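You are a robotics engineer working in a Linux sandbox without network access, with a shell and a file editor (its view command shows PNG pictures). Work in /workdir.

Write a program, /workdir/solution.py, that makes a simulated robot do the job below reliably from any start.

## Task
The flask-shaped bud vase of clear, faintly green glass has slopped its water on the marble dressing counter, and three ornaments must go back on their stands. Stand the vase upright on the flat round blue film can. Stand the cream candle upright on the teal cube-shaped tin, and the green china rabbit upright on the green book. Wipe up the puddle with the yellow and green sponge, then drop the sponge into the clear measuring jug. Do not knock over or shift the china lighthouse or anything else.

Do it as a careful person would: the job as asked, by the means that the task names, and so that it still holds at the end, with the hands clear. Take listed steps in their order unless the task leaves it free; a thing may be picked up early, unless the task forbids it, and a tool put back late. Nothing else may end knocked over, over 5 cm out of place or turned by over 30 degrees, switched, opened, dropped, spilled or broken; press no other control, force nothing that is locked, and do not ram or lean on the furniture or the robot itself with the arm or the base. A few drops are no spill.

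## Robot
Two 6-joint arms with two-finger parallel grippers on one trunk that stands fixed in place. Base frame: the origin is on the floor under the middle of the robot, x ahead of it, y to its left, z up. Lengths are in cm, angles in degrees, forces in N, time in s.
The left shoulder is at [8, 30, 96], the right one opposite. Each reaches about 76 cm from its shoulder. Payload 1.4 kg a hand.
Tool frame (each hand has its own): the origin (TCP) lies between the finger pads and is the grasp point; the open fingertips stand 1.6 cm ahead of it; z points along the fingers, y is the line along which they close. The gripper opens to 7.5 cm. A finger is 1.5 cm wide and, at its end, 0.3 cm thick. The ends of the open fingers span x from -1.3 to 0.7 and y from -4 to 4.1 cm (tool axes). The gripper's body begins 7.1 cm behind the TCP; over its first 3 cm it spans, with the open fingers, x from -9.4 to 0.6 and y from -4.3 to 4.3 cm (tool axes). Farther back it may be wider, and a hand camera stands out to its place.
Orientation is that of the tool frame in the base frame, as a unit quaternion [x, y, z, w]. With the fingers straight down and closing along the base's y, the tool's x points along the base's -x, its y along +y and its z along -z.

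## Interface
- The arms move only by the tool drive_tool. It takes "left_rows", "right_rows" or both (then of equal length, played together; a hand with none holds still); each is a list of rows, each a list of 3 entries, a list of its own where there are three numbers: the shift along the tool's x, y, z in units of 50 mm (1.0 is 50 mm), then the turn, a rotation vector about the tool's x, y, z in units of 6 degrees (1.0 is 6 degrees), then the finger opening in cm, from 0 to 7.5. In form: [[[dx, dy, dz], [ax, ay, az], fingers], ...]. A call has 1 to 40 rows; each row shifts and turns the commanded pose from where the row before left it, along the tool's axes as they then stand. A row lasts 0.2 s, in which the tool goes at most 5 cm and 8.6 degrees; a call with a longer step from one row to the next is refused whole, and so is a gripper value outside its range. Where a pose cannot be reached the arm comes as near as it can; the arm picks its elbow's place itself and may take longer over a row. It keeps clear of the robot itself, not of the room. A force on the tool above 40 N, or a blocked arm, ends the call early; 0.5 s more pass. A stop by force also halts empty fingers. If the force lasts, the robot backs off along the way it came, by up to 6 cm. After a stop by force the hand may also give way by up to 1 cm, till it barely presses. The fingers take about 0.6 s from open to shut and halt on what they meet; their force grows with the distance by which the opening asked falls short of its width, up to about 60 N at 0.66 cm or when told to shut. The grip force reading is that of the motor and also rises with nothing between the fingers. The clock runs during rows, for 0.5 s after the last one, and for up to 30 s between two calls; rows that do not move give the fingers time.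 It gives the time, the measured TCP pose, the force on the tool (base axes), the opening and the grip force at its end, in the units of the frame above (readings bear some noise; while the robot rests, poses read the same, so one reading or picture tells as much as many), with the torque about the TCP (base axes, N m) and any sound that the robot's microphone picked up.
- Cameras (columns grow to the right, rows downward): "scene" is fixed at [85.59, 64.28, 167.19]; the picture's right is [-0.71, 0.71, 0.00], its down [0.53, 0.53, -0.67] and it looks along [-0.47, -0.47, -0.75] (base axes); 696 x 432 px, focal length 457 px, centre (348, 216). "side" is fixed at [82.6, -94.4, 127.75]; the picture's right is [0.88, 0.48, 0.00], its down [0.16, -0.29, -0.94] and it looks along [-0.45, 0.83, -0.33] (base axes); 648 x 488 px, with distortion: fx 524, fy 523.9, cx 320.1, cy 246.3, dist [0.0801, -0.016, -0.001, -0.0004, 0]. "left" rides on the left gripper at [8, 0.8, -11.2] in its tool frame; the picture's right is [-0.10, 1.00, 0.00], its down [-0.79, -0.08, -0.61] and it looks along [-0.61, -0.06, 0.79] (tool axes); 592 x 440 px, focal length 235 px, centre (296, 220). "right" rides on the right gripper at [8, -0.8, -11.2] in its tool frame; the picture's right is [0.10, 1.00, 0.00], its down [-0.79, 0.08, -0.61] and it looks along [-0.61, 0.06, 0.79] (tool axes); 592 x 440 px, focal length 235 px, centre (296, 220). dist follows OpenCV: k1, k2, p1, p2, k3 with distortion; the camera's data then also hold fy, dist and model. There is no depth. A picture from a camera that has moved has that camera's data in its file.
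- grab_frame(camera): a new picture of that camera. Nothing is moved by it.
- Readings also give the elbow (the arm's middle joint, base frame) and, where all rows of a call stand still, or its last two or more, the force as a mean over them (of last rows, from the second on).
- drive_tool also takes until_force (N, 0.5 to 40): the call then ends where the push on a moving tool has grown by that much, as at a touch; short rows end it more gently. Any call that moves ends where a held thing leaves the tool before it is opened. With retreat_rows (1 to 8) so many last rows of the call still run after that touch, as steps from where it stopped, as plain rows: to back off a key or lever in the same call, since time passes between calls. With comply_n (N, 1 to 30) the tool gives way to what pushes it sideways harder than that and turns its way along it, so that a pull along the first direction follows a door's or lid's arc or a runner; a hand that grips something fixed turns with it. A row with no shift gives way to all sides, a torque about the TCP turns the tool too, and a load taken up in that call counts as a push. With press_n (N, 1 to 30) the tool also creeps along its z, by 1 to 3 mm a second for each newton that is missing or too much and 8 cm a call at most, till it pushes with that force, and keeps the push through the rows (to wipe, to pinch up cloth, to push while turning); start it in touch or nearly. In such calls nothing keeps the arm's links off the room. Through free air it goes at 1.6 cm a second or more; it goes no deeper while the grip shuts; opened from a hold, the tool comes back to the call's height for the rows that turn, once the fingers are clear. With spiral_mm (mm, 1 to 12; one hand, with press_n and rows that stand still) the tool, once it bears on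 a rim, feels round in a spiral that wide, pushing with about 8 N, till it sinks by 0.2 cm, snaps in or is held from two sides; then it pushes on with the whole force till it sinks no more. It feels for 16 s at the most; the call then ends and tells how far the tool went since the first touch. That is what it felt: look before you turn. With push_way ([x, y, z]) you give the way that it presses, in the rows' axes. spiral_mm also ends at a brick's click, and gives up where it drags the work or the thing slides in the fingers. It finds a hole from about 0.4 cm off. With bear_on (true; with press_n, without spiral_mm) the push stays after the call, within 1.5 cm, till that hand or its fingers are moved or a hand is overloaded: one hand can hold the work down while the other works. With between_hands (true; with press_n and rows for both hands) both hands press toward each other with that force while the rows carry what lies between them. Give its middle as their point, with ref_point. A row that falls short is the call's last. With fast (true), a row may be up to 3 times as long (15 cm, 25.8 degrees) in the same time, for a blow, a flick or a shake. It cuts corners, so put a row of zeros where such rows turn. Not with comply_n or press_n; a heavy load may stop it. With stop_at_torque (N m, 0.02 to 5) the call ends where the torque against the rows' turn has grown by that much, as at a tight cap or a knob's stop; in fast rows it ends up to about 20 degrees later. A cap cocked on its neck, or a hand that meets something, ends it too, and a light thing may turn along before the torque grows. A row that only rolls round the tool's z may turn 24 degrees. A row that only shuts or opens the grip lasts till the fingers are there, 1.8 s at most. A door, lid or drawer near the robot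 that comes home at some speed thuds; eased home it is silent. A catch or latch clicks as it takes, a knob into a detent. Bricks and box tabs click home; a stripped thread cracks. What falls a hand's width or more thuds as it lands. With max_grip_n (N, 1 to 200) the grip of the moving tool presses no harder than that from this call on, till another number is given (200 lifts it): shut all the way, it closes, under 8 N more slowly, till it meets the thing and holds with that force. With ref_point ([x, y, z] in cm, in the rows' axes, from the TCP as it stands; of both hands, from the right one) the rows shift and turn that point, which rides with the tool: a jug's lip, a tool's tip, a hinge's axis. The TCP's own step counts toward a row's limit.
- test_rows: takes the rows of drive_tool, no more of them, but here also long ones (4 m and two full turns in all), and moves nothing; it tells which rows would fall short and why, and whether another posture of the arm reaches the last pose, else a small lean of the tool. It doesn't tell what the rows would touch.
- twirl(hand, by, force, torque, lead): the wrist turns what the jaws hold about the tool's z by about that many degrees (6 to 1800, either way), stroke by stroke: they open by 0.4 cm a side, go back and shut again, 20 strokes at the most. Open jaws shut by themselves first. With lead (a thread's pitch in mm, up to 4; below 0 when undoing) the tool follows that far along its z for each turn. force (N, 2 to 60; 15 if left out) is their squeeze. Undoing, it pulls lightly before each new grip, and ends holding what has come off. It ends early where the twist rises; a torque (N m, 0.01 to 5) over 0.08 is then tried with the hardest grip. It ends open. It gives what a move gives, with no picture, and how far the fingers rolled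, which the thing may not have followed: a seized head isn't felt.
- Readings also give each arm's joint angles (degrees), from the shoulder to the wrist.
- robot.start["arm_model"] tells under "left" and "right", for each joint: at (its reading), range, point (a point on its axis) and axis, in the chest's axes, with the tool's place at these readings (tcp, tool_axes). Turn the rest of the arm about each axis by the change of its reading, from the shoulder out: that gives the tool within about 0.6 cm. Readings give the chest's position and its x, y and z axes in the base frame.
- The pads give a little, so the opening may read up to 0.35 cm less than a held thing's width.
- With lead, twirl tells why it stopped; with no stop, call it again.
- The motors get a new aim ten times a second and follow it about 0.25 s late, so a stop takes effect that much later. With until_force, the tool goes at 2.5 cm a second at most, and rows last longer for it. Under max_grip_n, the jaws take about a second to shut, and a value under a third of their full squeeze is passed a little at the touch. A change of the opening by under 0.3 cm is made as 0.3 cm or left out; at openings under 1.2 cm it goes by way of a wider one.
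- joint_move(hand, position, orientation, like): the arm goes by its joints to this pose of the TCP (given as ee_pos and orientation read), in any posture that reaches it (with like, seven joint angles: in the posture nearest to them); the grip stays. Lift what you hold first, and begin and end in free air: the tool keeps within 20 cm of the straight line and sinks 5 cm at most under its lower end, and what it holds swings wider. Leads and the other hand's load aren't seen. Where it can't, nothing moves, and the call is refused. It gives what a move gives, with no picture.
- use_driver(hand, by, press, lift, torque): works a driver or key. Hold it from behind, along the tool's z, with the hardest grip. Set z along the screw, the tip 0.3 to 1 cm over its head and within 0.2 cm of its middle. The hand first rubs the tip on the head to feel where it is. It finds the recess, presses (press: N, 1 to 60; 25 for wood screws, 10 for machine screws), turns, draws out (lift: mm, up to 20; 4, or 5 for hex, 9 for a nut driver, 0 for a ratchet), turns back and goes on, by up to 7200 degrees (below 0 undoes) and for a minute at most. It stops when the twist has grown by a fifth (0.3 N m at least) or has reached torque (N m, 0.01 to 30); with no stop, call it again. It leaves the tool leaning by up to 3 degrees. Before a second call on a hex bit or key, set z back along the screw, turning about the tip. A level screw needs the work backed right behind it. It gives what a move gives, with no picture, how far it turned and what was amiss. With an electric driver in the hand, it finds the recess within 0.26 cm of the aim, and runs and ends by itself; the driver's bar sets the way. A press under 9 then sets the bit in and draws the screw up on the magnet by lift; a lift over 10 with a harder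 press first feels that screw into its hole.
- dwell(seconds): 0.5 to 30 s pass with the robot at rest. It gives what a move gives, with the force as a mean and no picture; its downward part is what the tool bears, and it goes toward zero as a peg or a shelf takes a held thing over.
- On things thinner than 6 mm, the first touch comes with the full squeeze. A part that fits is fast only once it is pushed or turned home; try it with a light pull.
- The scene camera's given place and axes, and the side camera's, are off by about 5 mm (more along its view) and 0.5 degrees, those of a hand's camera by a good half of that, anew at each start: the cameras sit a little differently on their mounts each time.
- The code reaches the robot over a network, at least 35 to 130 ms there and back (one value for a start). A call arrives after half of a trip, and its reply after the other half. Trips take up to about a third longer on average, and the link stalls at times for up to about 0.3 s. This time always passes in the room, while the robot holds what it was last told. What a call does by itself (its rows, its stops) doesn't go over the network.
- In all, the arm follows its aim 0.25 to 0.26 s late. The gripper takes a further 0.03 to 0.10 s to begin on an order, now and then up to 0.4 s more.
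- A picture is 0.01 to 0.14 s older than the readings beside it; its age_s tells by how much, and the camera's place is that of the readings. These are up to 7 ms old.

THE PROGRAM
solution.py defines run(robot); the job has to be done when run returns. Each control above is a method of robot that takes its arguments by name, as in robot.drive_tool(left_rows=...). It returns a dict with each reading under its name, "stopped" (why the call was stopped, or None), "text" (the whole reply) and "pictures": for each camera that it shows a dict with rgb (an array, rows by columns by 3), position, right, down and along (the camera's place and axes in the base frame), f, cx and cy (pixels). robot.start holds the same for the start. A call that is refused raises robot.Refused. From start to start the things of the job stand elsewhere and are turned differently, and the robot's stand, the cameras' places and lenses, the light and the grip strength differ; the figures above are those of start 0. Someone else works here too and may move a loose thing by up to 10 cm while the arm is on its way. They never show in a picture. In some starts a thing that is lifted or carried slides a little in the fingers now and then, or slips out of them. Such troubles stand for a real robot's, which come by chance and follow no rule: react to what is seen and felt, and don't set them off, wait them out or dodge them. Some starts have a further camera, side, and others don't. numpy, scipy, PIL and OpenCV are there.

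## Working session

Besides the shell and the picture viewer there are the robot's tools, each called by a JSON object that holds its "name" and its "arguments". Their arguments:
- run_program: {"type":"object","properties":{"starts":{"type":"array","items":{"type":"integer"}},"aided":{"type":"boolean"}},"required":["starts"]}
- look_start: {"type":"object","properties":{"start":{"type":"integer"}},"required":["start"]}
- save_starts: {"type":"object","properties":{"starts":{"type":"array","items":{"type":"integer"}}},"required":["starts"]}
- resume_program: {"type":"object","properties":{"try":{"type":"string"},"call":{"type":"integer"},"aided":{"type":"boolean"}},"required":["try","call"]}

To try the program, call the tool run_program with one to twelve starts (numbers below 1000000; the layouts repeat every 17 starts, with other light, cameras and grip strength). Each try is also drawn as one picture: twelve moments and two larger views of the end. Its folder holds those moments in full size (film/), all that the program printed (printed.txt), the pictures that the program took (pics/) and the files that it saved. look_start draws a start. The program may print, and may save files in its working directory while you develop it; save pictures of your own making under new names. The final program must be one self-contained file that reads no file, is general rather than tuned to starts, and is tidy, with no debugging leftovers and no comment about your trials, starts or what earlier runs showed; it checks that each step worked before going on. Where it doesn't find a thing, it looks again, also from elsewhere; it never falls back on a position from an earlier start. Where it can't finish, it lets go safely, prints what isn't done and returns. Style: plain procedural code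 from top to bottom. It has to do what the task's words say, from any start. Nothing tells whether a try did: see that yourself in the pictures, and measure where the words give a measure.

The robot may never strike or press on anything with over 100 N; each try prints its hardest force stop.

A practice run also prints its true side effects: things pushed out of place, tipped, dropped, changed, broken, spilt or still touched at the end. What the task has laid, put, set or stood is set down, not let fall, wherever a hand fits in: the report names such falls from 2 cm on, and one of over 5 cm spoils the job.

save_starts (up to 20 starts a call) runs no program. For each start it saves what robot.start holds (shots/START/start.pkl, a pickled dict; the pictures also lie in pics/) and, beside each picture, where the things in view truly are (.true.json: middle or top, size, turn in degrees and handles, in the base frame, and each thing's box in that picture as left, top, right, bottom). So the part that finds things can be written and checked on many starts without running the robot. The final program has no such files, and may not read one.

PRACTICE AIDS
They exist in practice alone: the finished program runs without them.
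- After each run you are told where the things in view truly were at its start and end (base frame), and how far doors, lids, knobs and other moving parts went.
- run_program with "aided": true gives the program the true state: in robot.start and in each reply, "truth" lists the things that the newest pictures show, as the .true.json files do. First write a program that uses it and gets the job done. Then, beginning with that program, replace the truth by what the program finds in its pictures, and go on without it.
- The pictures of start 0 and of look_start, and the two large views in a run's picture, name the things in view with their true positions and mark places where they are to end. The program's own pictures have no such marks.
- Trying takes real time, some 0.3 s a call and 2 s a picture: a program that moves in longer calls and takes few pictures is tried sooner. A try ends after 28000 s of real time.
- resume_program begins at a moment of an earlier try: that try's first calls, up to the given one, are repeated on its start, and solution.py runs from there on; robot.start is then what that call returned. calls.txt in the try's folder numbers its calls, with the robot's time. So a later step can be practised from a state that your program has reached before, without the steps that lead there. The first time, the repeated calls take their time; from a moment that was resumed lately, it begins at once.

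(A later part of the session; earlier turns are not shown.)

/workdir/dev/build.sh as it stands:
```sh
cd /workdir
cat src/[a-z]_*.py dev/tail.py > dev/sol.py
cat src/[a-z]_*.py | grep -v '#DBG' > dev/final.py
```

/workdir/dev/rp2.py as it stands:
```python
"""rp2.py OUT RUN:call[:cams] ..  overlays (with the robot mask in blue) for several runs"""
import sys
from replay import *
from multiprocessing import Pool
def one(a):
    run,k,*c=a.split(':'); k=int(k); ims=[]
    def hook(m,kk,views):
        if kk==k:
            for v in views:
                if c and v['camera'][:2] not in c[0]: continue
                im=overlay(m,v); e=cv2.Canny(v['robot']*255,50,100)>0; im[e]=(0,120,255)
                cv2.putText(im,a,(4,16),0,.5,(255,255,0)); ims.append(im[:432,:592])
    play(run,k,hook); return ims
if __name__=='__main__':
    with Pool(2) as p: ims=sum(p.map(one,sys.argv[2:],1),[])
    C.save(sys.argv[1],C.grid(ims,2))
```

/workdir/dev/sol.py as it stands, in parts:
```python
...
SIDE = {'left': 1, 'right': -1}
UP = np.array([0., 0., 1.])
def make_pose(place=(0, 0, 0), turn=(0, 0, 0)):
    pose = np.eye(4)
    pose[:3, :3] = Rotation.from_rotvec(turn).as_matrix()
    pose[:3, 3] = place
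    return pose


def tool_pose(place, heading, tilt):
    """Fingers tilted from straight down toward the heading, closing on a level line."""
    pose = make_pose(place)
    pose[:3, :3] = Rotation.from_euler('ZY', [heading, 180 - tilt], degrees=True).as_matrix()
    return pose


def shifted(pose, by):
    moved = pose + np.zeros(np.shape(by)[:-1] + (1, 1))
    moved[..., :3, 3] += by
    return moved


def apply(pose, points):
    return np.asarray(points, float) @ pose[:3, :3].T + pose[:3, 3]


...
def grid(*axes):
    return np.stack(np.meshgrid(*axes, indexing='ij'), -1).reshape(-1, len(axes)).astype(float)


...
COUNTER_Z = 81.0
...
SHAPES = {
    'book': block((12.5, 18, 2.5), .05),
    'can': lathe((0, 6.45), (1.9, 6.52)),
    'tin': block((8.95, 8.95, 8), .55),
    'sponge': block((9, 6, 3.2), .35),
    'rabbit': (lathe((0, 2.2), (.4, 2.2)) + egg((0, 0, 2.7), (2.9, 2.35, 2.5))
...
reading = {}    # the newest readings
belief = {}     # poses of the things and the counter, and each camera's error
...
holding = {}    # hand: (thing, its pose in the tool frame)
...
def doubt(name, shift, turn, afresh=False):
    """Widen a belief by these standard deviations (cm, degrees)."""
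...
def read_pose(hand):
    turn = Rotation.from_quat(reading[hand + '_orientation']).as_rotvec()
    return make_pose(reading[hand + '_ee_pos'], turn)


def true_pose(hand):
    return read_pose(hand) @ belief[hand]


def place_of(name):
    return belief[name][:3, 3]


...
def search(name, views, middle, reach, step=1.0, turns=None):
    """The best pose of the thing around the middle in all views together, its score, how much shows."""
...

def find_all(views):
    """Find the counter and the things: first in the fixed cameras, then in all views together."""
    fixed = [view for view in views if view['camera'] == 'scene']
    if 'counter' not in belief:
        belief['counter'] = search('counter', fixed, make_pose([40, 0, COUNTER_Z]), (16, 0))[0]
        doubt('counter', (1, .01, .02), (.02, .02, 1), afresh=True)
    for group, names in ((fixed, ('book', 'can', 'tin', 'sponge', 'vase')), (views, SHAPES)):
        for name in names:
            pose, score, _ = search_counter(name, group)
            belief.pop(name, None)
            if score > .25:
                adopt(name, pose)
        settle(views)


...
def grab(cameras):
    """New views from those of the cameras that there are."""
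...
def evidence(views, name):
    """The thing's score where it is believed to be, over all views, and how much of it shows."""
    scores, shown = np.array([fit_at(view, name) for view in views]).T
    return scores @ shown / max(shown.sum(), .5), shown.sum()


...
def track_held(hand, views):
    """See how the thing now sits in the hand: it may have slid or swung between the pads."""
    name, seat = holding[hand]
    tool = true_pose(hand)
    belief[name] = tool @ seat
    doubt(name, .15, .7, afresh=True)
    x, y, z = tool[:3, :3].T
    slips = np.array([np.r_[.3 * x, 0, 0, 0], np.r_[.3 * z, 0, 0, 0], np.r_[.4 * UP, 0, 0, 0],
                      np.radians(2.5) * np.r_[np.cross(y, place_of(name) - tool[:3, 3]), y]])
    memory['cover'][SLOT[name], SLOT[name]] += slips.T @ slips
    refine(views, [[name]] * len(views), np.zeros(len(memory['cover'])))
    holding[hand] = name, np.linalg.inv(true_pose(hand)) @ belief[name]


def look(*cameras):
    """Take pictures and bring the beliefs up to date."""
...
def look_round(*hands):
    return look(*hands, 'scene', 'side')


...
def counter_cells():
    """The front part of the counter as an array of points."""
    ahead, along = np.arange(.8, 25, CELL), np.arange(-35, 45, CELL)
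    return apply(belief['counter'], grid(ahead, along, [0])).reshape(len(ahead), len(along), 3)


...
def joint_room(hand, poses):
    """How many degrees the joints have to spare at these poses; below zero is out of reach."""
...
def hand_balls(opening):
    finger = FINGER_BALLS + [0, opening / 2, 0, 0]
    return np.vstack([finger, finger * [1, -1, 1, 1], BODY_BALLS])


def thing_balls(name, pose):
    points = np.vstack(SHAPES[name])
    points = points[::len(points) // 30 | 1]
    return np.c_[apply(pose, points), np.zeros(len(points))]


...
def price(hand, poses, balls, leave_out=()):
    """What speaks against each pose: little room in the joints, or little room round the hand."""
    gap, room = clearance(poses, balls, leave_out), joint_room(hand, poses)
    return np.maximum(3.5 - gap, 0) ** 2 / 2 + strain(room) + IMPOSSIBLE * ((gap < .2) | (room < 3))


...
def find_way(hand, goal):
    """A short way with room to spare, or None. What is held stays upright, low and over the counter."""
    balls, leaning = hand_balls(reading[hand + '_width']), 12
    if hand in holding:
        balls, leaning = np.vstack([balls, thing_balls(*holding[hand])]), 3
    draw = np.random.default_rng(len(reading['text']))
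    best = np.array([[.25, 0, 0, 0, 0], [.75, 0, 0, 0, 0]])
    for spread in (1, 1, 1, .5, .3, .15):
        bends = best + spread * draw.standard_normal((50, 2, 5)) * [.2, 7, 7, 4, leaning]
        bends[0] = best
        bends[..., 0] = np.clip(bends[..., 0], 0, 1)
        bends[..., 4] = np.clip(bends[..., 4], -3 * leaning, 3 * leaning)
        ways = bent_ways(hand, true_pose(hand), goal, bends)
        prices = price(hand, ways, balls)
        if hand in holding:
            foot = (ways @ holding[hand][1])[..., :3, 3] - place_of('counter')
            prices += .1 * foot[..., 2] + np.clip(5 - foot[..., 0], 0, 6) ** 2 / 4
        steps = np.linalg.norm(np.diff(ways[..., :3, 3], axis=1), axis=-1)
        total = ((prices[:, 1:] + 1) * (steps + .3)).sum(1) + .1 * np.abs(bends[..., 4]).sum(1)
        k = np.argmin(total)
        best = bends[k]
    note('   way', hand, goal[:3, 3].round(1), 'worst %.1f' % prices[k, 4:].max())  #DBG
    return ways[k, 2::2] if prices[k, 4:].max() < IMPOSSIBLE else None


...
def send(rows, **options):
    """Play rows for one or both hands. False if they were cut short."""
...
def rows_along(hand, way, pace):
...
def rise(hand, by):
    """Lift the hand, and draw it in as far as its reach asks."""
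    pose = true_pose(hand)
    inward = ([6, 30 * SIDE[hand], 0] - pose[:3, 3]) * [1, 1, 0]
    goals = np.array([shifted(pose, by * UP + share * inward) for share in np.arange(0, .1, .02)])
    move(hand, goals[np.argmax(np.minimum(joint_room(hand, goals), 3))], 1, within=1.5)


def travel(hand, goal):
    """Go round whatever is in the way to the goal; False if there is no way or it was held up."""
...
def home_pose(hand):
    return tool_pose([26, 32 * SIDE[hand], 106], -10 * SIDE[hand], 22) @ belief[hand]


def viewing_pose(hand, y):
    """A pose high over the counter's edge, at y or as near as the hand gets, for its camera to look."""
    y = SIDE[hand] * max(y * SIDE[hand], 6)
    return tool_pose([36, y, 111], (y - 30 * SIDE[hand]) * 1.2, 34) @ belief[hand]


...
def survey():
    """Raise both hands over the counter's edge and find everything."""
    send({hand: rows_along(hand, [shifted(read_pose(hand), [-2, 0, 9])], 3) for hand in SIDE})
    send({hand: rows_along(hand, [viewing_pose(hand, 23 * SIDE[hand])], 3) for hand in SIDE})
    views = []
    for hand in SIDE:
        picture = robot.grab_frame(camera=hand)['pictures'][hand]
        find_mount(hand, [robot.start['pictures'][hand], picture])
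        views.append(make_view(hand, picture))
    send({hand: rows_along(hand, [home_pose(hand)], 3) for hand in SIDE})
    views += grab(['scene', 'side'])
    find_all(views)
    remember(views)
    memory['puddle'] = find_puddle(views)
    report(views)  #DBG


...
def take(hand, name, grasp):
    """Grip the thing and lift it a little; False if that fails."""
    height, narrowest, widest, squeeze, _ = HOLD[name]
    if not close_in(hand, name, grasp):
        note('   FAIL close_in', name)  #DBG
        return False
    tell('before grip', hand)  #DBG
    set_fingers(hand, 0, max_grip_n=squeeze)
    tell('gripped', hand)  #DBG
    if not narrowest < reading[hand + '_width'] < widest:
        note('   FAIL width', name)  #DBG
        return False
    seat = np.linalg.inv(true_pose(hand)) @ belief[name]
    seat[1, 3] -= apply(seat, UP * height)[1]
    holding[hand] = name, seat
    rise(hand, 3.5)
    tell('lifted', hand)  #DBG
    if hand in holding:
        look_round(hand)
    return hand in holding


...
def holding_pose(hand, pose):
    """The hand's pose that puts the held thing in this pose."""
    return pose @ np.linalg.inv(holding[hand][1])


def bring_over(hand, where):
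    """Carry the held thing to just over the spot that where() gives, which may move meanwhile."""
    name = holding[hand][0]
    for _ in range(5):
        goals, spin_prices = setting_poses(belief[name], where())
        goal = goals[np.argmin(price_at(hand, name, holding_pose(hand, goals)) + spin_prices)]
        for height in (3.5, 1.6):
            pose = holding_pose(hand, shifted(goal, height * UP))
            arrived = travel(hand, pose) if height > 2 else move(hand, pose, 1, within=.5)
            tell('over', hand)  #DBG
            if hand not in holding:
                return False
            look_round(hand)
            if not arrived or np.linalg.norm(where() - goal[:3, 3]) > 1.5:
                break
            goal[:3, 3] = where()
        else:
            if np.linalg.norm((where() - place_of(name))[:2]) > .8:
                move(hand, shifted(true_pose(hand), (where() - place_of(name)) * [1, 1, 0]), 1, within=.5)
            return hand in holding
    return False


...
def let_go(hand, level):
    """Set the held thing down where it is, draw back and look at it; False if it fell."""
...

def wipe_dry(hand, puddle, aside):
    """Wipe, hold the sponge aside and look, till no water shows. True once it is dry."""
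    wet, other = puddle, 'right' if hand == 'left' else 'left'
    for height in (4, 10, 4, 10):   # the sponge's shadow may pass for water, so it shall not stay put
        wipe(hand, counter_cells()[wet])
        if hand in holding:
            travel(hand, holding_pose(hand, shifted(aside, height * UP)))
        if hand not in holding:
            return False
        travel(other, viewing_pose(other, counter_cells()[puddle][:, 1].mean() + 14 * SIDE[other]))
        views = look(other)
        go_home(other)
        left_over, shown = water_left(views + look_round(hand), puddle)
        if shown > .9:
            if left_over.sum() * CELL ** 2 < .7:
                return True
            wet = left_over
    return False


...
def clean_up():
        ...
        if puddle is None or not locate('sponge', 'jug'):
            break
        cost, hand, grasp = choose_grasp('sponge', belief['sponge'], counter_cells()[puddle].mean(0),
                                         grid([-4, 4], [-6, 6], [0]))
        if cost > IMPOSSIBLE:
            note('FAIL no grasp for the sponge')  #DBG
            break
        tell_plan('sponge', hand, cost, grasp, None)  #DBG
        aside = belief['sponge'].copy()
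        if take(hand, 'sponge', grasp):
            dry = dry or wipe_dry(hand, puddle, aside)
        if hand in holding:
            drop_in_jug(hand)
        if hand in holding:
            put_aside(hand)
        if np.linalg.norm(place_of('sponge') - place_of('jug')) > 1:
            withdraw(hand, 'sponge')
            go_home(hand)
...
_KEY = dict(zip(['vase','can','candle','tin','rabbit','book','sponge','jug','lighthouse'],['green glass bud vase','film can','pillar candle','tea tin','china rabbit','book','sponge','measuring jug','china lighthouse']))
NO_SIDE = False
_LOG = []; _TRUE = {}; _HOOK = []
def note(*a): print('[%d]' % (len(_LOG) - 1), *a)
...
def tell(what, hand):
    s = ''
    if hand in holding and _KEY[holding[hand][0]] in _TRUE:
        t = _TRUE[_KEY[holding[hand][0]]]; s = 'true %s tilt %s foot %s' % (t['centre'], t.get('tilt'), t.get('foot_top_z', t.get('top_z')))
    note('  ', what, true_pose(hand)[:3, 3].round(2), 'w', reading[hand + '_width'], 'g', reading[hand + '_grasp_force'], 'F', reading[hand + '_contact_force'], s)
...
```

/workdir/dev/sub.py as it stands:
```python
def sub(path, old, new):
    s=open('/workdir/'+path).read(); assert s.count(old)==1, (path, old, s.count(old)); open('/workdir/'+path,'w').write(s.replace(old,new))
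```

View /workdir/runs/012_start72/film.png

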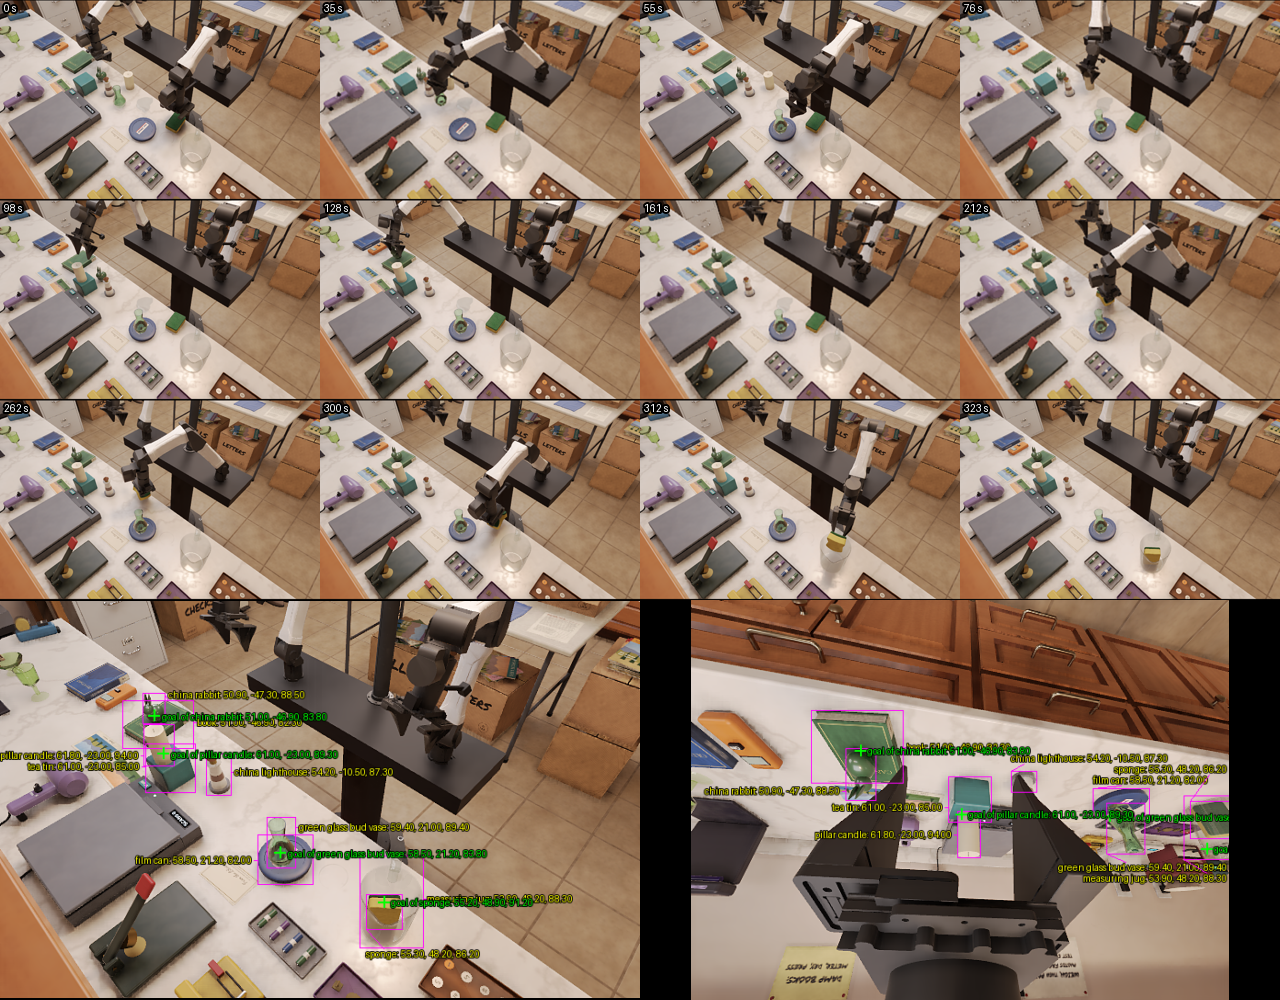

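```bash
cd /workdir && awk -F'[][]' '$2>=150 && $2<=218' runs/012_start72/notes.txt | grep -v "follow\|unchanged" | cut -c1-170; echo; awk -F'[][]' '$2>=16 && $2<=56' runs/012_start70/notes.txt | grep -v "follow\|unchanged" | cut -c1-200
```

```text
[150]   look le  spon:1.0[-0.6,0.9,-0.2] | [0.  0.8 1. ] [ 1.4 -3.1 -1.7]
[150]    before grip [43.75 31.18 83.61] w 7.45 g 0.1 F [1.5, 0.1, 2.1] 
[151]    gripped [43.62 31.19 83.54] w 4.07 g 6.5 F [-1.3, 0.2, 2.9] 
[152]    lifted [43.29 31.22 85.96] w 3.56 g 5.9 F [-2.9, -0.2, -2.6] true [44.4, 30.6, 84.6] tilt None foot 86.6
[155]   look lescsi  book:1.0 can:0.9 tin:0.8 spon:0.7[-0.5,0.7,-0.8] rabb:0.4 vase:0.8 cand:0.7 ligh:0.6 jug:0.8[-0.5,0.8,-0.,] | [-0.   0.7  0.9] [ 1.2 -2.3 -1.6] lean 
[155]    wipe cost 1.1 [45.4  9.9 81. ] [4.1 4.1 0. ] 3
[155]    way left [43.2  5.  87.9] worst 0.5
[159]   look lescsi  book:1.0 can:0.7 tin:0.8 spon:0.7[-0.3,-0.2,-0.5] rabb:0.4 vase:0.8 cand:0.7 ligh:0.6 jug:0.8[-0.5,0.8,-0.,] | [-0.2  0.2  0.7] [ 2.  -2.2 -1.8] lean
[159]    wipe cost 0.1 [45.4  9.9 81. ] [4.1 4.1 0. ] 3
[161]    lower 0.87 [43.28  4.83 86.1 ] w 3.56 g 5.8 F [-2.3, 1.5, 1.2] true [43.7, 5.5, 84.3] tilt None foot 86.7
[162]    lower 0.40 [43.36  4.81 85.63] w 3.56 g 6.3 F [0.3, 0.6, 2.3] true [43.8, 5.4, 83.8] tilt None foot 86.3
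[163]    lower -0.20 [43.44  4.78 85.03] w 3.56 g 5.6 F [0.6, 0.1, 1.5] true [43.9, 5.4, 83.3] tilt None foot 85.6
[164]    lower -0.55 [43.51  4.65 84.68] w 3.56 g 6.0 F [-1.2, -0.5, 3.1] true [43.9, 5.3, 83.0] tilt None foot 85.3
[165]    wiped [47.44 11.7  83.97] w 3.58 g 7.4 F [4.2, -5.4, 5.5] true [47.6, 11.7, 82.8] tilt None foot 85.0
[166]    wiped [44.46  8.33 83.39] w 3.62 g 8.8 F [-3.5, 6.2, 7.4] true [45.1, 9.7, 82.6] tilt None foot 84.3
[168]    way left [44.4 31.2 88.9] worst 107.0
[168]    way right [ 35.8  -6.1 111.2] worst 0.0
[170]   look ri  tin:0.9 spon:0.9[-0.2,0.3,0.,] cand:0.4 ligh:0.6 jug:0.8[-0.5,0.8,-0.,] | [ 0.2  0.2 -0.2] [0.2 1.  3.9]
[170]    way right [ 25.7 -31.9 106.1] worst 0.5
[174]   look lescsi  book:1.0 can:0.7 tin:0.8 spon:0.8[-0.2,0.5,-0.5] rabb:0.4 vase:0.8 cand:0.7 ligh:0.5 jug:0.8[-0.5,0.8,-0.,] | [-0.6  0.4  0.6] [ 1.7 -2.3 -1.4] lean 
[174]    water left 11.0 seen 0.16
[174]    wipe cost 0.4 [45.4  9.9 81. ] [4.1 4.1 0. ] 3
[174]    way left [43.1  4.9 88.1] worst 0.8
[178]   look lescsi  book:1.0 can:0.6 tin:0.8 spon:0.7[-0.3,0.4,-0.4] rabb:0.4 vase:0.8 cand:0.8 ligh:0.6 jug:0.8[-0.5,0.8,-0.,] | [-0.8  0.3  0.5] [ 1.9 -1.9 -1.7] lean 
[178]    wipe cost 0.4 [45.4  9.9 81. ] [4.1 4.1 0. ] 3
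[178]    way left [43.2  4.9 86.6] worst 0.7
[180]    lower 0.99 [43.25  4.8  86.35] w 3.28 g 7.1 F [0.8, 0.4, 1.8] true [43.6, 4.8, 84.4] tilt None foot 86.7
[181]    lower 0.02 [43.2   4.74 85.38] w 3.28 g 6.9 F [1.4, 0.3, 1.8] true [43.6, 4.8, 83.4] tilt None foot 85.8
[182]    lower -0.34 [43.33  4.74 85.02] w 3.28 g 6.5 F [2.5, -0.9, 2.4] true [43.6, 4.8, 83.1] tilt None foot 85.4
[183]    lower -0.80 [43.34  4.43 84.56] w 3.29 g 7.1 F [1.4, -0.1, 3.3] true [43.6, 4.6, 82.9] tilt None foot 84.9
[184]    wiped [47.41 11.79 84.15] w 3.31 g 7.7 F [4.0, -4.3, 6.3] true [47.5, 11.2, 82.8] tilt None foot 85.0
[185]    wiped [44.51  8.23 83.67] w 3.33 g 9.7 F [-4.1, 7.7, 6.5] true [45.1, 9.0, 82.6] tilt None foot 84.4
[187]    way left [44.3 31.2 95. ] worst 117.9
[187]    way right [ 35.8  -6.  111.1] worst 0.0
[189]   look ri  tin:0.8 spon:1.0[-0.2,0.3,-0.1] cand:0.4 ligh:0.5 jug:0.7[-0.5,0.8,-0.,] | [ 0.3  0.3 -0.2] [0.4 0.8 3.8]
[189]    way right [ 25.6 -31.8 106.1] worst 0.5
[193]   look lescsi  book:1.0 can:0.7 tin:0.8 spon:0.8[-0.4,0.4,-0.4] rabb:0.4 vase:0.8 cand:0.7 ligh:0.6 jug:0.8[-0.5,0.8,-0.,] | [-0.6  0.4  0.4] [ 2.4 -1.2 -1.5] lean 
[193]    water left 4.1875 seen 0.14
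[193]    wipe cost 0.7 [45.4  9.9 81. ] [4.1 4.1 0. ] 3
[193]    way left [43.1  4.9 88.1] worst 0.5
[198]   look lescsi  book:1.0 can:0.7 tin:0.8 spon:0.8[-0.4,0.3,0.,] rabb:0.4 vase:0.8 cand:0.7 ligh:0.6 jug:0.8[-0.5,0.8,-0.,] | [-0.7  0.3  0.1] [ 2.6 -0.5 -2. ] lean 0
[198]    wipe cost 0.7 [45.4  9.9 81. ] [4.1 4.1 0. ] 3
[198]    way left [43.2  4.9 86.5] worst 0.5
[200]    lower 0.24 [43.29  4.72 85.53] w 3.28 g 7.0 F [0.0, 0.0, 2.0] true [43.6, 4.9, 83.2] tilt None foot 85.4
[201]    lower -0.08 [43.3   4.64 85.21] w 3.29 g 6.2 F [1.5, 0.0, 2.9] true [43.6, 4.8, 82.9] tilt None foot 85.1
[202]    lower -0.32 [43.31  4.54 84.98] w 3.29 g 7.9 F [-0.1, 0.3, 4.8] true [43.6, 4.8, 82.8] tilt None foot 84.9
[203]    lower -0.55 [43.3   4.47 84.75] w 3.29 g 7.6 F [1.1, -0.2, 5.5] true [43.6, 4.7, 82.8] tilt None foot 84.7
[204]    wiped [47.2  11.14 84.49] w 3.31 g 8.0 F [4.6, -4.5, 6.5] true [47.2, 10.7, 82.8] tilt None foot 84.8
[205]    wiped [44.57  8.21 84.13] w 3.33 g 9.1 F [-4.3, 6.4, 6.6] true [45.1, 9.0, 82.6] tilt None foot 84.4
[207]    way left [44.3 31.1 88.9] worst 1.6
[209]    way right [ 35.7  -5.9 111.1] worst 0.0
[211]   look ri  can:1.0 tin:0.8 spon:0.9[-0.3,0.3,0.1] vase:0.8 cand:0.5 ligh:0.6 | [ 0.5  0.2 -0.2] [0.3 0.4 3.7]
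[211]    way right [ 25.4 -31.9 106. ] worst 0.5
[215]   look lescsi  book:1.0 can:0.9 tin:0.8 spon:0.6[-0.3,0.8,-0.7] rabb:0.4 vase:0.8 cand:0.7 ligh:0.5 jug:0.8[-0.5,0.8,-0.,] | [-0.2  0.6  0.7] [ 1.4 -1.  -1.5] lean 
[215]    water left 0.0 seen 1.00
[215]    drop [20. 80.] price 11.2 girth 3.5
[215]    way left [ 52.5  48.7 103.5] worst 2.5

[16]   look lescsi  book:1.0[,0.2,-0.9,-0.1] can:0.8 tin:0.7 spon:0.9 rabb:0.7 vase:0.9 cand:0.8 ligh:0.6 jug:0.6 | [ 0.8 -0.6  0.3] [-0.4  2.8 -4. ]
[16] PLAN vase left cost 5.4 heading -20 tilt 63 
[16]    way left [ 48.8 -11.5  94.3] worst 0.0
[21]   look lescsi  book:1.0[,0.,-0.9,-0.,] can:0.8 tin:0.7 spon:0.9 rabb:0.7 vase:0.9 cand:0.8 ligh:0.7 jug:0.6 | [1.7 0.3 0.9] [-2.1  2.2 -1. ]
[24]   look le  book:1.0[,0.,-1.,-0.] tin:1.0 rabb:0.5 vase:0.9 cand:0.9 ligh:0.9 | [1.7 0.1 0.8] [-2.2  2.3 -1.1]
[26]   look le  tin:0.8 vase:0.9 cand:1.0 ligh:0.9 | [1.7 0.1 0.9] [-2.2  2.4 -1.4]
[28]   look le  tin:0.8 vase:0.9 cand:0.8 ligh:0.5 | [1.7 0.  0.9] [-2.1  2.6 -1.4]
[28]    before grip [ 57.23 -14.72  89.58] w 7.49 g 0.0 F [-11.8, 11.9, 0.0] 
[29]    gripped [ 57.35 -14.71  89.5 ] w 3.46 g 21.0 F [0.5, -1.0, 1.2] 
[31]    lifted [ 57.31 -14.57  92.11] w 3.53 g 21.1 F [-1.1, 2.2, -4.1] true [57.8, -13.9, 87.7] tilt 2 foot [81.0, 94.3]
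[34]   look lescsi  book:1.0[-0.1,-1.1,-0.,] can:0.8 tin:0.7[-0.1,-0.9,0.,] spon:0.9 rabb:0.7[-0.4,-0.9,0.,] vase:0.7[-0.2,-0.8,-0.1] cand:0.7 ligh:0.7 jug:0.6 | [ 1.9 -0.2  0.9] [-2.   2.8 -1.2] lean
[34]    way left [64.5 11.4 97.2] worst 0.6
[36]    over [64.58 11.42 96.95] w 3.53 g 20.9 F [-7.8, 1.6, -2.9] true [64.8, 11.6, 92.8] tilt 3 foot [86.1, 99.5]
[39]   look lescsi  book:1.0[-0.,-1.,-0.] can:0.8 tin:0.6 spon:0.8 rabb:0.6 vase:0.8[,0.,-0.4,-0.,] cand:0.8 ligh:0.4 jug:0.6 | [ 1.4 -0.4  0.8] [-1.6  3.5 -1.2] lean 2
[41]    over [64.63 11.79 94.81] w 3.53 g 20.3 F [0.4, -0.2, -0.5] true [65.0, 12.1, 90.5] tilt 2 foot [83.8, 97.2]
[44]   look lescsi  book:1.0[-0.,-1.,-0.] can:0.8 tin:0.6 spon:0.9 rabb:0.6 vase:0.7[,0.2,-0.6,-0.1] cand:0.8 ligh:0.6 jug:0.5 | [ 1.5 -0.3  1. ] [-1.1  3.  -3.1] lean 8
[47]    lower 0.43 [63.7  12.47 94.02] w 3.53 g 20.5 F [4.7, -2.3, -0.6] true [63.9, 12.8, 89.9] tilt 2 foot [83.2, 96.6]
[48]    lower 0.11 [63.61 12.5  93.7 ] w 3.53 g 20.3 F [2.5, -0.9, -0.8] true [63.8, 12.9, 89.6] tilt 2 foot [82.9, 96.3]
[49]    lower 0.14 [63.72 12.46 93.71] w 3.53 g 20.8 F [1.5, 0.7, -0.1] true [64.0, 12.8, 89.6] tilt 3 foot [82.9, 96.3]
[50]    eased [63.69 12.47 93.71] w 3.53 g 20.9 F [2.7, -2.0, 0.2] true [64.0, 12.8, 89.6] tilt 3 foot [82.9, 96.2]
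[55]   look lescsi  book:1.0[,0.1,-1.,-0.,] can:0.9 tin:0.7 spon:0.9 rabb:0.6 vase:0.9 cand:0.7 ligh:0.6 jug:0.5 | [ 1.5 -0.2  1. ] [-0.8  3.1 -3.6]
[56]    way left [ 25.   32.  104.5] worst 0.5
```

```bash
cd /workdir && python3 - <<'E'
import re,glob,numpy as np
rows={}
for d in sorted(glob.glob('runs/01[0-2]*')):
    name=None
    for l in open(d+'/notes.txt'):
        m=re.search(r'PLAN (\w+)',l)
        if m: name=m[1]
        m=re.search(r'(gripped|lifted|over|eased) \[([^\]]*)\] w (\S+)',l)
        if not m: continue
        z=float(m[2].split()[2])
        if m[1]=='gripped': z0=z; seq=[]; rows.setdefault(name,[]).append((d[5:],seq)); continue
        t=re.search(r'true \[([^\]]*)\] tilt (\S+)',l)
        if t:
            c=float(t[1].split(',')[2]); c0={'vase':87.5,'candle':86,'rabbit':86,'sponge':82.7}[name]
            seq.append((round((z-z0)-(c-c0),1),t[2]))
for n,L in rows.items():
    a=np.array([s[0][0] for _,s in L if s]); print(n,len(L),np.percentile(a,[0,10,50,90,100]))
    for d,s in L:
        if s and (max(x for x,_ in s)>1.2 or max(int(t) if t!='None' else 0 for _,t in s)>5): print('   ',d,s)
E
```

```text
vase 38 [ 0.  -0.   0.1  0.2  3. ]
    010_start37 [(0.1, '1'), (-0.4, '7'), (0.2, '4'), (0.0, '5')]
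    010_start40 [(1.2, '3'), (0.7, '1'), (1.0, '4'), (0.8, '6')]
    010_start49 [(-0.0, '1'), (3.5, '6'), (3.6, '4'), (3.7, '4')]
    011_start61 [(3.0, '1'), (3.0, '0'), (2.8, '1'), (2.7, '1')]
    012_start67 [(0.1, '2'), (-0.5, '3'), (0.0, '5'), (-0.2, '7')]
    012_start70 [(2.4, '2'), (2.2, '3'), (2.3, '2'), (2.1, '3')]
candle 37 [0.  0.  0.1 0.1 0.3]
    011_start51 [(0.0, '1'), (0.1, '4'), (0.1, '7'), (-0.1, '8')]
    011_start58 [(0.0, '1'), (-0.3, '4'), (-0.2, '7'), (-0.2, '7')]
rabbit 40 [-0.1  0.   0.   0.1  0.1]
    010_start38 [(0.0, '2'), (-0.3, '2'), (-0.3, '6'), (-0.4, '3')]
    010_start48 [(0.0, '2'), (0.2, '4'), (-0.4, '6'), (-0.5, '6')]
    011_start50 [(0.0, '0'), (-0.9, '6'), (-0.1, '7'), (-0.2, '6')]
    011_start51 [(-0.0, '1'), (0.2, '5'), (-0.2, '6'), (-0.2, '6')]
    011_start59 [(0.0, '2'), (-1.1, '8'), (-0.1, '7'), (-0.1, '6'), (-0.2, '7'), (-0.0, '6'), (0.0, '6'), (-0.2, '8'), (-0.0, '8'), (-0.6, '10'), (-0.2, '8'), (-0.3, '7')]
    012_start69 [(0.0, '2'), (-0.2, '5'), (-0.1, '8'), (-0.1, '8')]
sponge 34 [0.1  0.23 0.4  0.5  0.6 ]
```

```bash
cd /workdir && f(){ awk -F'[][]' -v a=$2 -v b=$3 '$2>=a && $2<=b' runs/$1/notes.txt | grep -v "follow\|unchanged" | sed -E 's/(look [a-z]+) .*\|/\1 |/' | cut -c1-150; echo; }; f 012_start67 22 42; f 012_start69 102 122; grep -n "PLAN candle" runs/011_start51/notes.txt; f 011_start51 55 76
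```

```text
[22]    lifted [45.09 -2.54 92.63] w 3.46 g 22.2 F [-0.5, -0.2, -4.5] true [45.5, -2.9, 90.1] tilt 2 foot [83.5, 96.8]
[25]   look lescsi | [ 0.8  0.2 -0.4] [ 0.8 -0.5  1.5] lean 3
[25]    way left [58.5 18.4 95.2] worst 0.6
[27]    over [58.59 18.22 95.58] w 3.39 g 22.7 F [-8.2, 1.7, -2.5] true [58.9, 18.1, 93.7] tilt 3 foot [86.9, 100.4]
[30]   look lescsi | [ 0.2  0.6 -0.6] [ 1.3 -2.1  1.8] lean 2
[32]    over [58.52 18.28 93.64] w 3.31 g 21.8 F [6.9, -1.3, -0.9] true [58.5, 17.9, 91.2] tilt 5 foot [84.3, 98.1]
[35]   look lescsi | [ 0.3  0.8 -0.4] [ 1.2 -1.7  1.8] lean 2
[36]    lower 0.91 [58.65 18.42 92.84] w 3.31 g 22.4 F [3.4, -0.5, -1.2] true [58.6, 17.9, 90.6] tilt 5 foot [83.7, 97.5]
[37]    lower 0.35 [58.71 18.38 92.28] w 3.31 g 21.8 F [1.9, 0.6, 0.4] true [58.6, 17.8, 90.1] tilt 5 foot [83.2, 97.0]
[38]    lower -0.01 [58.74 18.35 91.92] w 3.31 g 22.9 F [-1.1, 1.9, 1.1] true [58.7, 17.8, 89.7] tilt 6 foot [82.8, 96.7]
[39]    lower -0.04 [59.15 18.25 91.89] w 3.31 g 22.4 F [6.5, -1.1, 2.3] true [59.1, 17.7, 89.7] tilt 7 foot [82.7, 96.7]
[40]    eased [59.15 18.25 91.88] w 3.31 g 22.4 F [-1.4, 0.3, -1.5] true [59.1, 17.7, 89.7] tilt 7 foot [82.7, 96.7]

[102]    before grip [ 51.22 -22.65  83.57] w 7.5 g 0.0 F [-2.1, 0.6, 1.0] 
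[103]    gripped [ 51.17 -22.67  83.45] w 4.76 g 25.5 F [-2.0, 1.0, 1.5] 
[104]    lifted [ 50.55 -22.7   85.6 ] w 4.76 g 25.4 F [0.5, 0.7, -3.2] true [50.1, -23.0, 88.1] tilt 2 foot [82.9, 93.3]
[107]   look riscsi | [-0.8 -0.6  0.3] [-0.9 -1.7 -7.6] lean 5
[107]    way right [ 52.9 -42.7  89.8] worst 0.6
[109]    over [ 53.   -42.72  89.94] w 4.76 g 25.2 F [-1.7, 1.9, 0.6] true [52.3, -43.3, 92.7] tilt 5 foot [87.4, 98.1]
[112]   look riscsi | [-0.8 -0.7  0.2] [-0.6 -2.  -7.6] lean 3
[113]    over [ 53.09 -42.81  87.98] w 4.76 g 25.2 F [2.4, 0.2, 0.9] true [52.2, -43.3, 90.6] tilt 8 foot [85.0, 96.1]
[116]   look riscsi | [-0.8 -0.7  0.2] [-0.3 -2.4 -7.8] lean 1
[117]    lower 0.45 [ 53.13 -42.84  86.75] w 4.76 g 25.7 F [-0.7, 0.0, 0.9] true [52.2, -43.4, 89.4] tilt 8 foot [83.9, 94.9]
[118]    lower -0.09 [ 53.12 -42.77  86.2 ] w 4.76 g 25.4 F [2.7, -4.6, 1.8] true [52.2, -43.3, 88.8] tilt 8 foot [83.3, 94.4]
[119]    lower -0.14 [ 53.09 -42.83  86.15] w 4.76 g 26.0 F [-0.3, -0.2, 2.7] true [52.2, -43.3, 88.8] tilt 8 foot [83.3, 94.3]
[120]    eased [ 53.1  -42.82  86.18] w 4.73 g 24.8 F [-0.4, 1.9, 0.6] true [52.2, -43.3, 88.8] tilt 8 foot [83.3, 94.3]

26:[45] PLAN candle right cost 0.0 heading -0 tilt 28 
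[56]   look ri | [-0.  -0.7  0.6] [ 1.2  2.2 -1.6]
[56]    before grip [ 44.33 -14.34  87.1 ] w 7.49 g 0.1 F [-3.6, -1.2, -2.4] 
[57]    gripped [ 44.58 -14.4   87.15] w 5.17 g 20.5 F [-3.1, -0.8, 0.2] 
[59]    lifted [ 44.35 -14.32  90.69] w 5.17 g 22.1 F [5.0, 1.6, -3.1] true [44.2, -14.2, 89.5] tilt 1 foot [84.4, 94.5]
[61]   look risc | [ 0.1 -0.7  0.6] [ 1.2  2.8 -1.5] lean 5
[61]    way right [ 53.  -29.3  99.6] worst 1.2
[63]    over [ 52.86 -29.21  99.64] w 5.17 g 22.4 F [-6.1, -0.6, -5.0] true [52.9, -28.5, 98.4] tilt 4 foot [93.2, 103.6]
[65]   look risc | [0.3 0.  0.7] [ 1.   2.6 -1.1] lean 3
[67]    over [ 53.1  -29.04  97.25] w 5.17 g 21.7 F [4.1, 1.0, -1.2] true [53.2, -28.9, 96.0] tilt 7 foot [90.7, 101.4]
[69]   look risc | [0.2 0.2 0.9] [ 0.8  2.9 -1.2] lean 3
[70]    lower 0.89 [ 53.26 -28.93  96.09] w 5.17 g 21.7 F [3.7, 1.3, -0.8] true [53.2, -28.9, 95.1] tilt 7 foot [89.7, 100.4]
[71]    lower 0.23 [ 53.29 -28.9   95.43] w 5.17 g 21.5 F [4.4, 0.9, -0.5] true [53.2, -28.9, 94.4] tilt 7 foot [89.1, 99.7]
[72]    lower 0.16 [ 53.59 -28.91  95.34] w 5.17 g 20.9 F [4.8, 0.7, 2.0] true [53.5, -28.9, 94.3] tilt 8 foot [89.0, 99.7]
[73]    eased [ 53.57 -28.92  95.37] w 5.17 g 20.8 F [2.2, -0.6, -1.7] true [53.5, -28.9, 94.3] tilt 8 foot [89.0, 99.7]
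```

```bash
cd /workdir && python3 - <<'E'
import re,glob,numpy as np
rows={}
for d in sorted(glob.glob('runs/01[0-2]*')):
    for l in open(d+'/notes.txt'):
        m=re.search(r'PLAN (\w+)',l)
        if m: name=m[1]; seq=[]; rows.setdefault(name,[]).append(seq)
        m=re.search(r'(lifted|over|eased) .* tilt (\d+)',l)
        if m: seq.append((m[1],int(m[2])))
        m=re.search(r' lean (\d+)',l)
        if m: seq.append(('b',int(m[1])))
for n in ('vase','candle','rabbit'):
    L=[s for s in rows[n] if len(s)>=7 and s[-1][0]=='eased']
    a=np.array([[x for _,x in s[:6]]+[s[-1][1]] for s in L])
    print(n,len(L)); print('  cols: true lift, bel, true over, bel, true over2, bel, true eased'); print('  mean',a.mean(0).round(1),'max',a.max(0))
E
```

```text
vase 38
  cols: true lift, bel, true over, bel, true over2, bel, true eased
  mean [1.3 1.6 2.1 1.8 1.9 1.2 2.6] max [3 3 7 6 5 8 7]
candle 36
  cols: true lift, bel, true over, bel, true over2, bel, true eased
  mean [1.  1.1 1.6 1.6 1.4 0.9 1.4] max [3 5 5 4 7 3 8]
rabbit 36
  cols: true lift, bel, true over, bel, true over2, bel, true eased
  mean [1.4 2.4 2.5 1.6 3.2 1.7 2.3] max [2 7 8 4 8 6 8]
```

```bash
cd /workdir && for d in runs/012*; do grep -m1 " look " $d/notes.txt | sed -E 's/\|.*//' | cut -c12-190; done; cd dev; python3 rp2.py a 012_start66:7:lerisc,si
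```

```text
leriscsi  book:1.0 can:0.9 tin:0.9 spon:1.0 rabb:0.6 vase:1.0 cand:0.7 ligh:0.5 jug:0.6 
leriscsi  book:1.0 can:0.8 tin:0.9 spon:0.8 rabb:0.6 vase:0.9 cand:0.7 ligh:0.5 jug:0.7 
leriscsi  book:1.0 can:0.9 tin:0.9 spon:1.0 rabb:0.6 vase:1.0 cand:0.8 ligh:0.5 jug:0.8 
leriscsi  book:0.6[,0.1,-1.1,-0.,] can:0.9 tin:0.9 spon:0.9 vase:1.0 cand:0.9 ligh:0.6 jug:0.7 NO-rabbit 
leriscsi  book:1.0 can:0.9 tin:0.9 spon:0.9 rabb:0.7 vase:0.9 cand:0.7 ligh:0.5 jug:0.7 
leriscsi  book:1.0 can:0.9 tin:0.9 spon:0.9 rabb:0.6 vase:0.9 cand:0.8 ligh:0.5 jug:0.7[,0.4,1.2,-0.1] 
leriscsi  book:1.0 can:0.8 tin:0.9 spon:0.9 rabb:0.5 vase:0.8 cand:0.7 ligh:0.5 jug:0.6[,0.9,0.7,-0.,] 
leriscsi  book:1.0 can:0.9 tin:0.8 spon:0.9 rabb:0.7 vase:0.9 cand:0.7 ligh:0.6 jug:0.7 
leriscsi  book:1.0 can:0.9 tin:0.9 spon:0.8[,0.9,0.1,-0.1] rabb:0.6 vase:0.9 cand:0.8 ligh:0.5 jug:0.7 
leriscsi  book:1.0 can:0.9 tin:0.9 spon:0.8 rabb:0.5 vase:0.9 cand:0.7 ligh:0.5 jug:0.8[-0.5,0.8,-0.,] 
leriscsi  book:1.0 can:0.9 tin:0.7 spon:0.9 rabb:0.6 vase:0.9 cand:0.7 ligh:0.5 jug:0.7 
leriscsi  book:1.0 can:0.9 tin:0.9 spon:0.9 rabb:0.6 vase:0.8 cand:0.7 ligh:0.5 jug:0.8 
```

View /workdir/view/a.png

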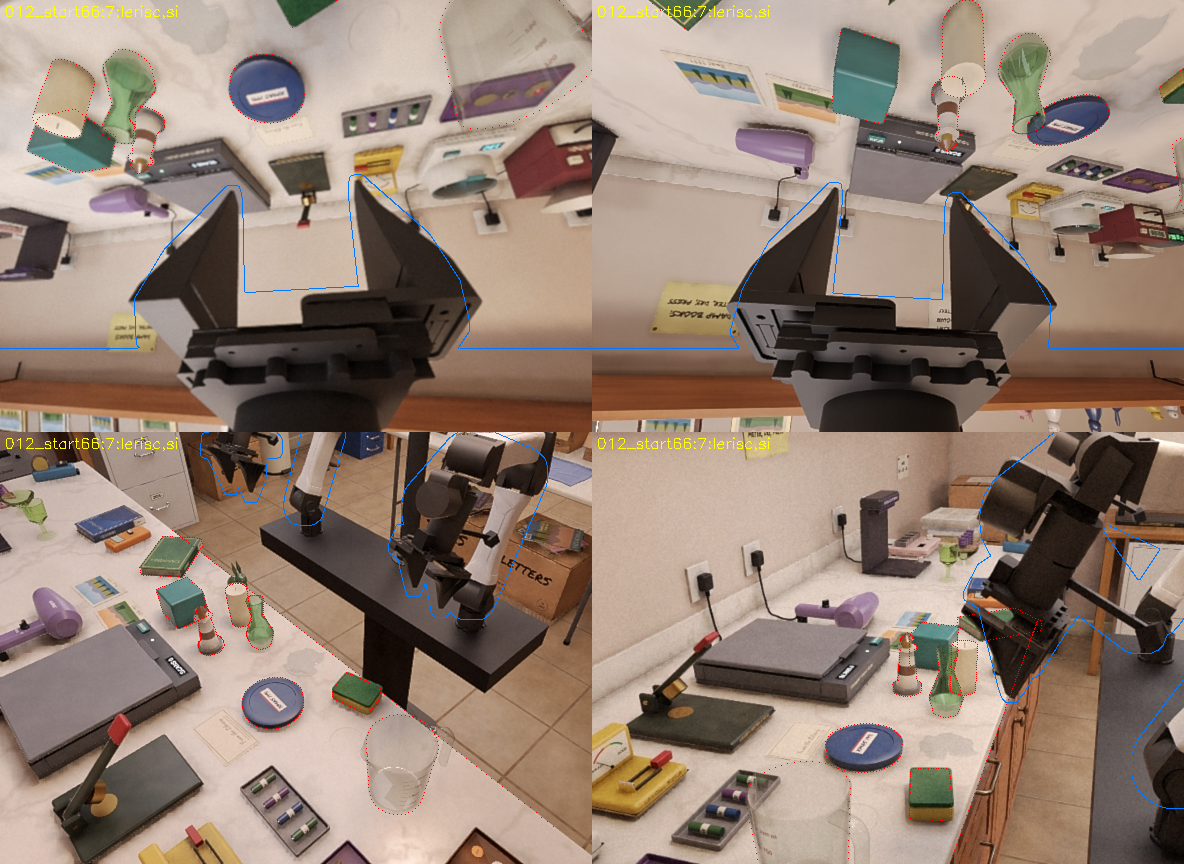

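```bash
cd /workdir/dev && python3 - <<'E'
from sub import sub
b='src/b_see.py'; d='src/d_job.py'
sub(b,'''def find_all(views):
    """Find the counter and the things: first in the fixed cameras, then in all views together."""
    fixed = [view for view in views if view['camera'] == 'scene']
    if 'counter' not in belief:
        belief['counter'] = search('counter', fixed, make_pose([40, 0, COUNTER_Z]), (16, 0))[0]
        doubt('counter', (1, .01, .02), (.02, .02, 1), afresh=True)
''','''def find_counter(views):
    """Find the counter's front edge."""
    belief['counter'] = search('counter', views, make_pose([40, 0, COUNTER_Z]), (16, 0))[0]
    doubt('counter', (1, .01, .02), (.02, .02, 1), afresh=True)


def find_all(views):
    """Find the things: first in the scene camera, then in all views together."""
    fixed = [view for view in views if view['camera'] == 'scene']
''')
sub(d,'''    """A pose high over the counter's edge, at y or as near as the hand gets, for its camera to look."""
    y = SIDE[hand] * max(y * SIDE[hand], 6)
    return tool_pose([36, y, 111], (y - 30 * SIDE[hand]) * 1.2, 34) @ belief[hand]
''','''    """A pose high before the counter's edge, at y or as near as the hand gets, for its camera to look."""
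    y = SIDE[hand] * max(y * SIDE[hand], 6)
    return tool_pose([max(place_of('counter')[0] - 8, 24), y, 111], (y - 30 * SIDE[hand]) * 1.2, 30) @ belief[hand]
''')
sub(d,'''    """Raise both hands over the counter's edge and find everything."""
    send({hand: rows_along(hand, [shifted(read_pose(hand), [-2, 0, 9])], 3) for hand in SIDE})
''','''    """Raise both hands, look at the counter and find everything."""
    send({hand: rows_along(hand, [shifted(read_pose(hand), [-2, 0, 9]), home_pose(hand)], 3) for hand in SIDE})
    find_counter(grab(['scene']))
''')
sub(b,"""    doubt(name, .15, .7, afresh=True)
    x, y, z = tool[:3, :3].T
    slips = np.array([np.r_[.3 * x, 0, 0, 0], np.r_[.3 * z, 0, 0, 0], np.r_[.4 * UP, 0, 0, 0],
                      np.radians(2.5) * np.r_""","""    doubt(name, .15, .5, afresh=True)
    x, y, z = tool[:3, :3].T
    swing = 2.5 if name == 'sponge' or evidence(views, name)[0] < .45 else .6
    slips = np.array([np.r_[.3 * x, 0, 0, 0], np.r_[.3 * z, 0, 0, 0], np.r_[.4 * UP, 0, 0, 0],
                      np.radians(swing) * np.r_""")
sub(d,'''    """Grip the thing and lift it a little; False if that fails."""''','''    """Grip the thing and lift it a little; False if that fails, or if it slides and is put back."""''')
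sub(d,'''    holding[hand] = name, seat
    rise(hand, 3.5)
    tell('lifted', hand)  #DBG
    if hand in holding:
        look_round(hand)
    return hand in holding
''','''    holding[hand], level = (name, seat), place_of(name)[2]
    rise(hand, 3.5)
    tell('lifted', hand)  #DBG
    if hand in holding:
        look_round(hand)
        note('   slid %.1f' % np.linalg.norm((holding[hand][1] - seat)[:3, 3]))  #DBG
        if np.linalg.norm((holding[hand][1] - seat)[:3, 3]) > 1.8:
            note('   FAIL slid', name)  #DBG
            let_go(hand, level)
    return hand in holding
''')
sub(d,"for height in (3.5, 1.6):","for height in (4, 1.6):")
sub(d,'''def wipe_dry(hand, puddle, aside):''','''def hold_aside(hand, spot, height):
    """Carry the sponge well to the hand's own side of the spot, so that the cameras can see there."""
    steps = grid(np.arange(-2, 5, 2), SIDE[hand] * np.arange(10, 23, 2), [height])
    poses = shifted(true_pose(hand), spot + steps - place_of('sponge'))
    prices = price(hand, poses, loaded_balls(hand)) - np.abs(steps[:, 1]) / 2
    travel(hand, poses[prices.argmin()])


def wipe_dry(hand, puddle):''')
sub(d,"            travel(hand, holding_pose(hand, shifted(aside, height * UP)))","            hold_aside(hand, middle, height)")
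sub(d,"    wet, other = puddle, 'right' if hand == 'left' else 'left'\n","    wet, middle = puddle, counter_cells()[puddle].mean(0)\n    other = 'right' if hand == 'left' else 'left'\n")
sub(d,"counter_cells()[puddle][:, 1].mean() + 14","middle[1] + 14")
sub(d,"        aside = belief['sponge'].copy()\n","")
sub(d,"wipe_dry(hand, puddle, aside)","wipe_dry(hand, puddle)")
sub(d,"for height in (4, 10, 4, 10): ","for height in (4, 9, 4, 9):   ")
c='src/c_move.py'
sub(c,'''def thing_balls(name, pose):
    points = np.vstack(SHAPES[name])
    points = points[::len(points) // 30 | 1]
    return np.c_[apply(pose, points), np.zeros(len(points))]
''','''def loaded_balls(hand):
    """The hand as it is now, with points on what it holds."""
    balls = hand_balls(reading[hand + '_width'])
    if hand not in holding:
        return balls
    name, seat = holding[hand]
    points = np.vstack(SHAPES[name])
    points = apply(seat, points[::len(points) // 30 | 1])
    return np.vstack([balls, np.c_[points, np.zeros(len(points))]])
''')
sub(c,'''    balls, leaning = hand_balls(reading[hand + '_width']), 12
    if hand in holding:
        balls, leaning = np.vstack([balls, thing_balls(*holding[hand])]), 3
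''','''    balls, leaning = loaded_balls(hand), 3 if hand in holding else 12
''')
E
sh build.sh; python3 - <<'E'
import sol as m, numpy as np
m.belief['left']=np.eye(4)
for f in (32,38,43):
    m.belief['counter']=m.make_pose([f,0,81])
    print([round(float(m.joint_room('left',m.viewing_pose('left',y)))) for y in (6,10,20,23,30,45)])
E
sed -n '/^def wipe_dry/,/^def dropping/p' ../src/d_job.py
```

```text
[11, 10, 7, 6, 6, 8]
[13, 13, 12, 12, 11, 12]
[12, 13, 14, 14, 14, 14]
def wipe_dry(hand, puddle):
    """Wipe, hold the sponge aside and look, till no water shows. True once it is dry."""
    wet, middle = puddle, counter_cells()[puddle].mean(0)
    other = 'right' if hand == 'left' else 'left'
    for height in (4, 9, 4, 9):     # the sponge's shadow may pass for water, so it shall not stay put
        wipe(hand, counter_cells()[wet])
        if hand in holding:
            hold_aside(hand, middle, height)
        if hand not in holding:
            return False
        travel(other, viewing_pose(other, middle[1] + 14 * SIDE[other]))
        views = look(other)
        go_home(other)
        left_over, shown = water_left(views + look_round(hand), puddle)
        if shown > .9:
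            if left_over.sum() * CELL ** 2 < .7:
                return True
            wet = left_over
    return False


def dropping_pose(hand):
```

```bash
cd /workdir && sed 's/^NO_SIDE = False/NO_SIDE = True/' dev/sol.py > solution.py && python3 -c "
s=[100005,200017,300022,400001,500011,600020,700003,800009,900024,123456,654321,987654]
print([x%17 for x in s])"
```

```text
[11, 12, 6, 8, 7, 5, 11, 6, 10, 2, 8, 5]
```

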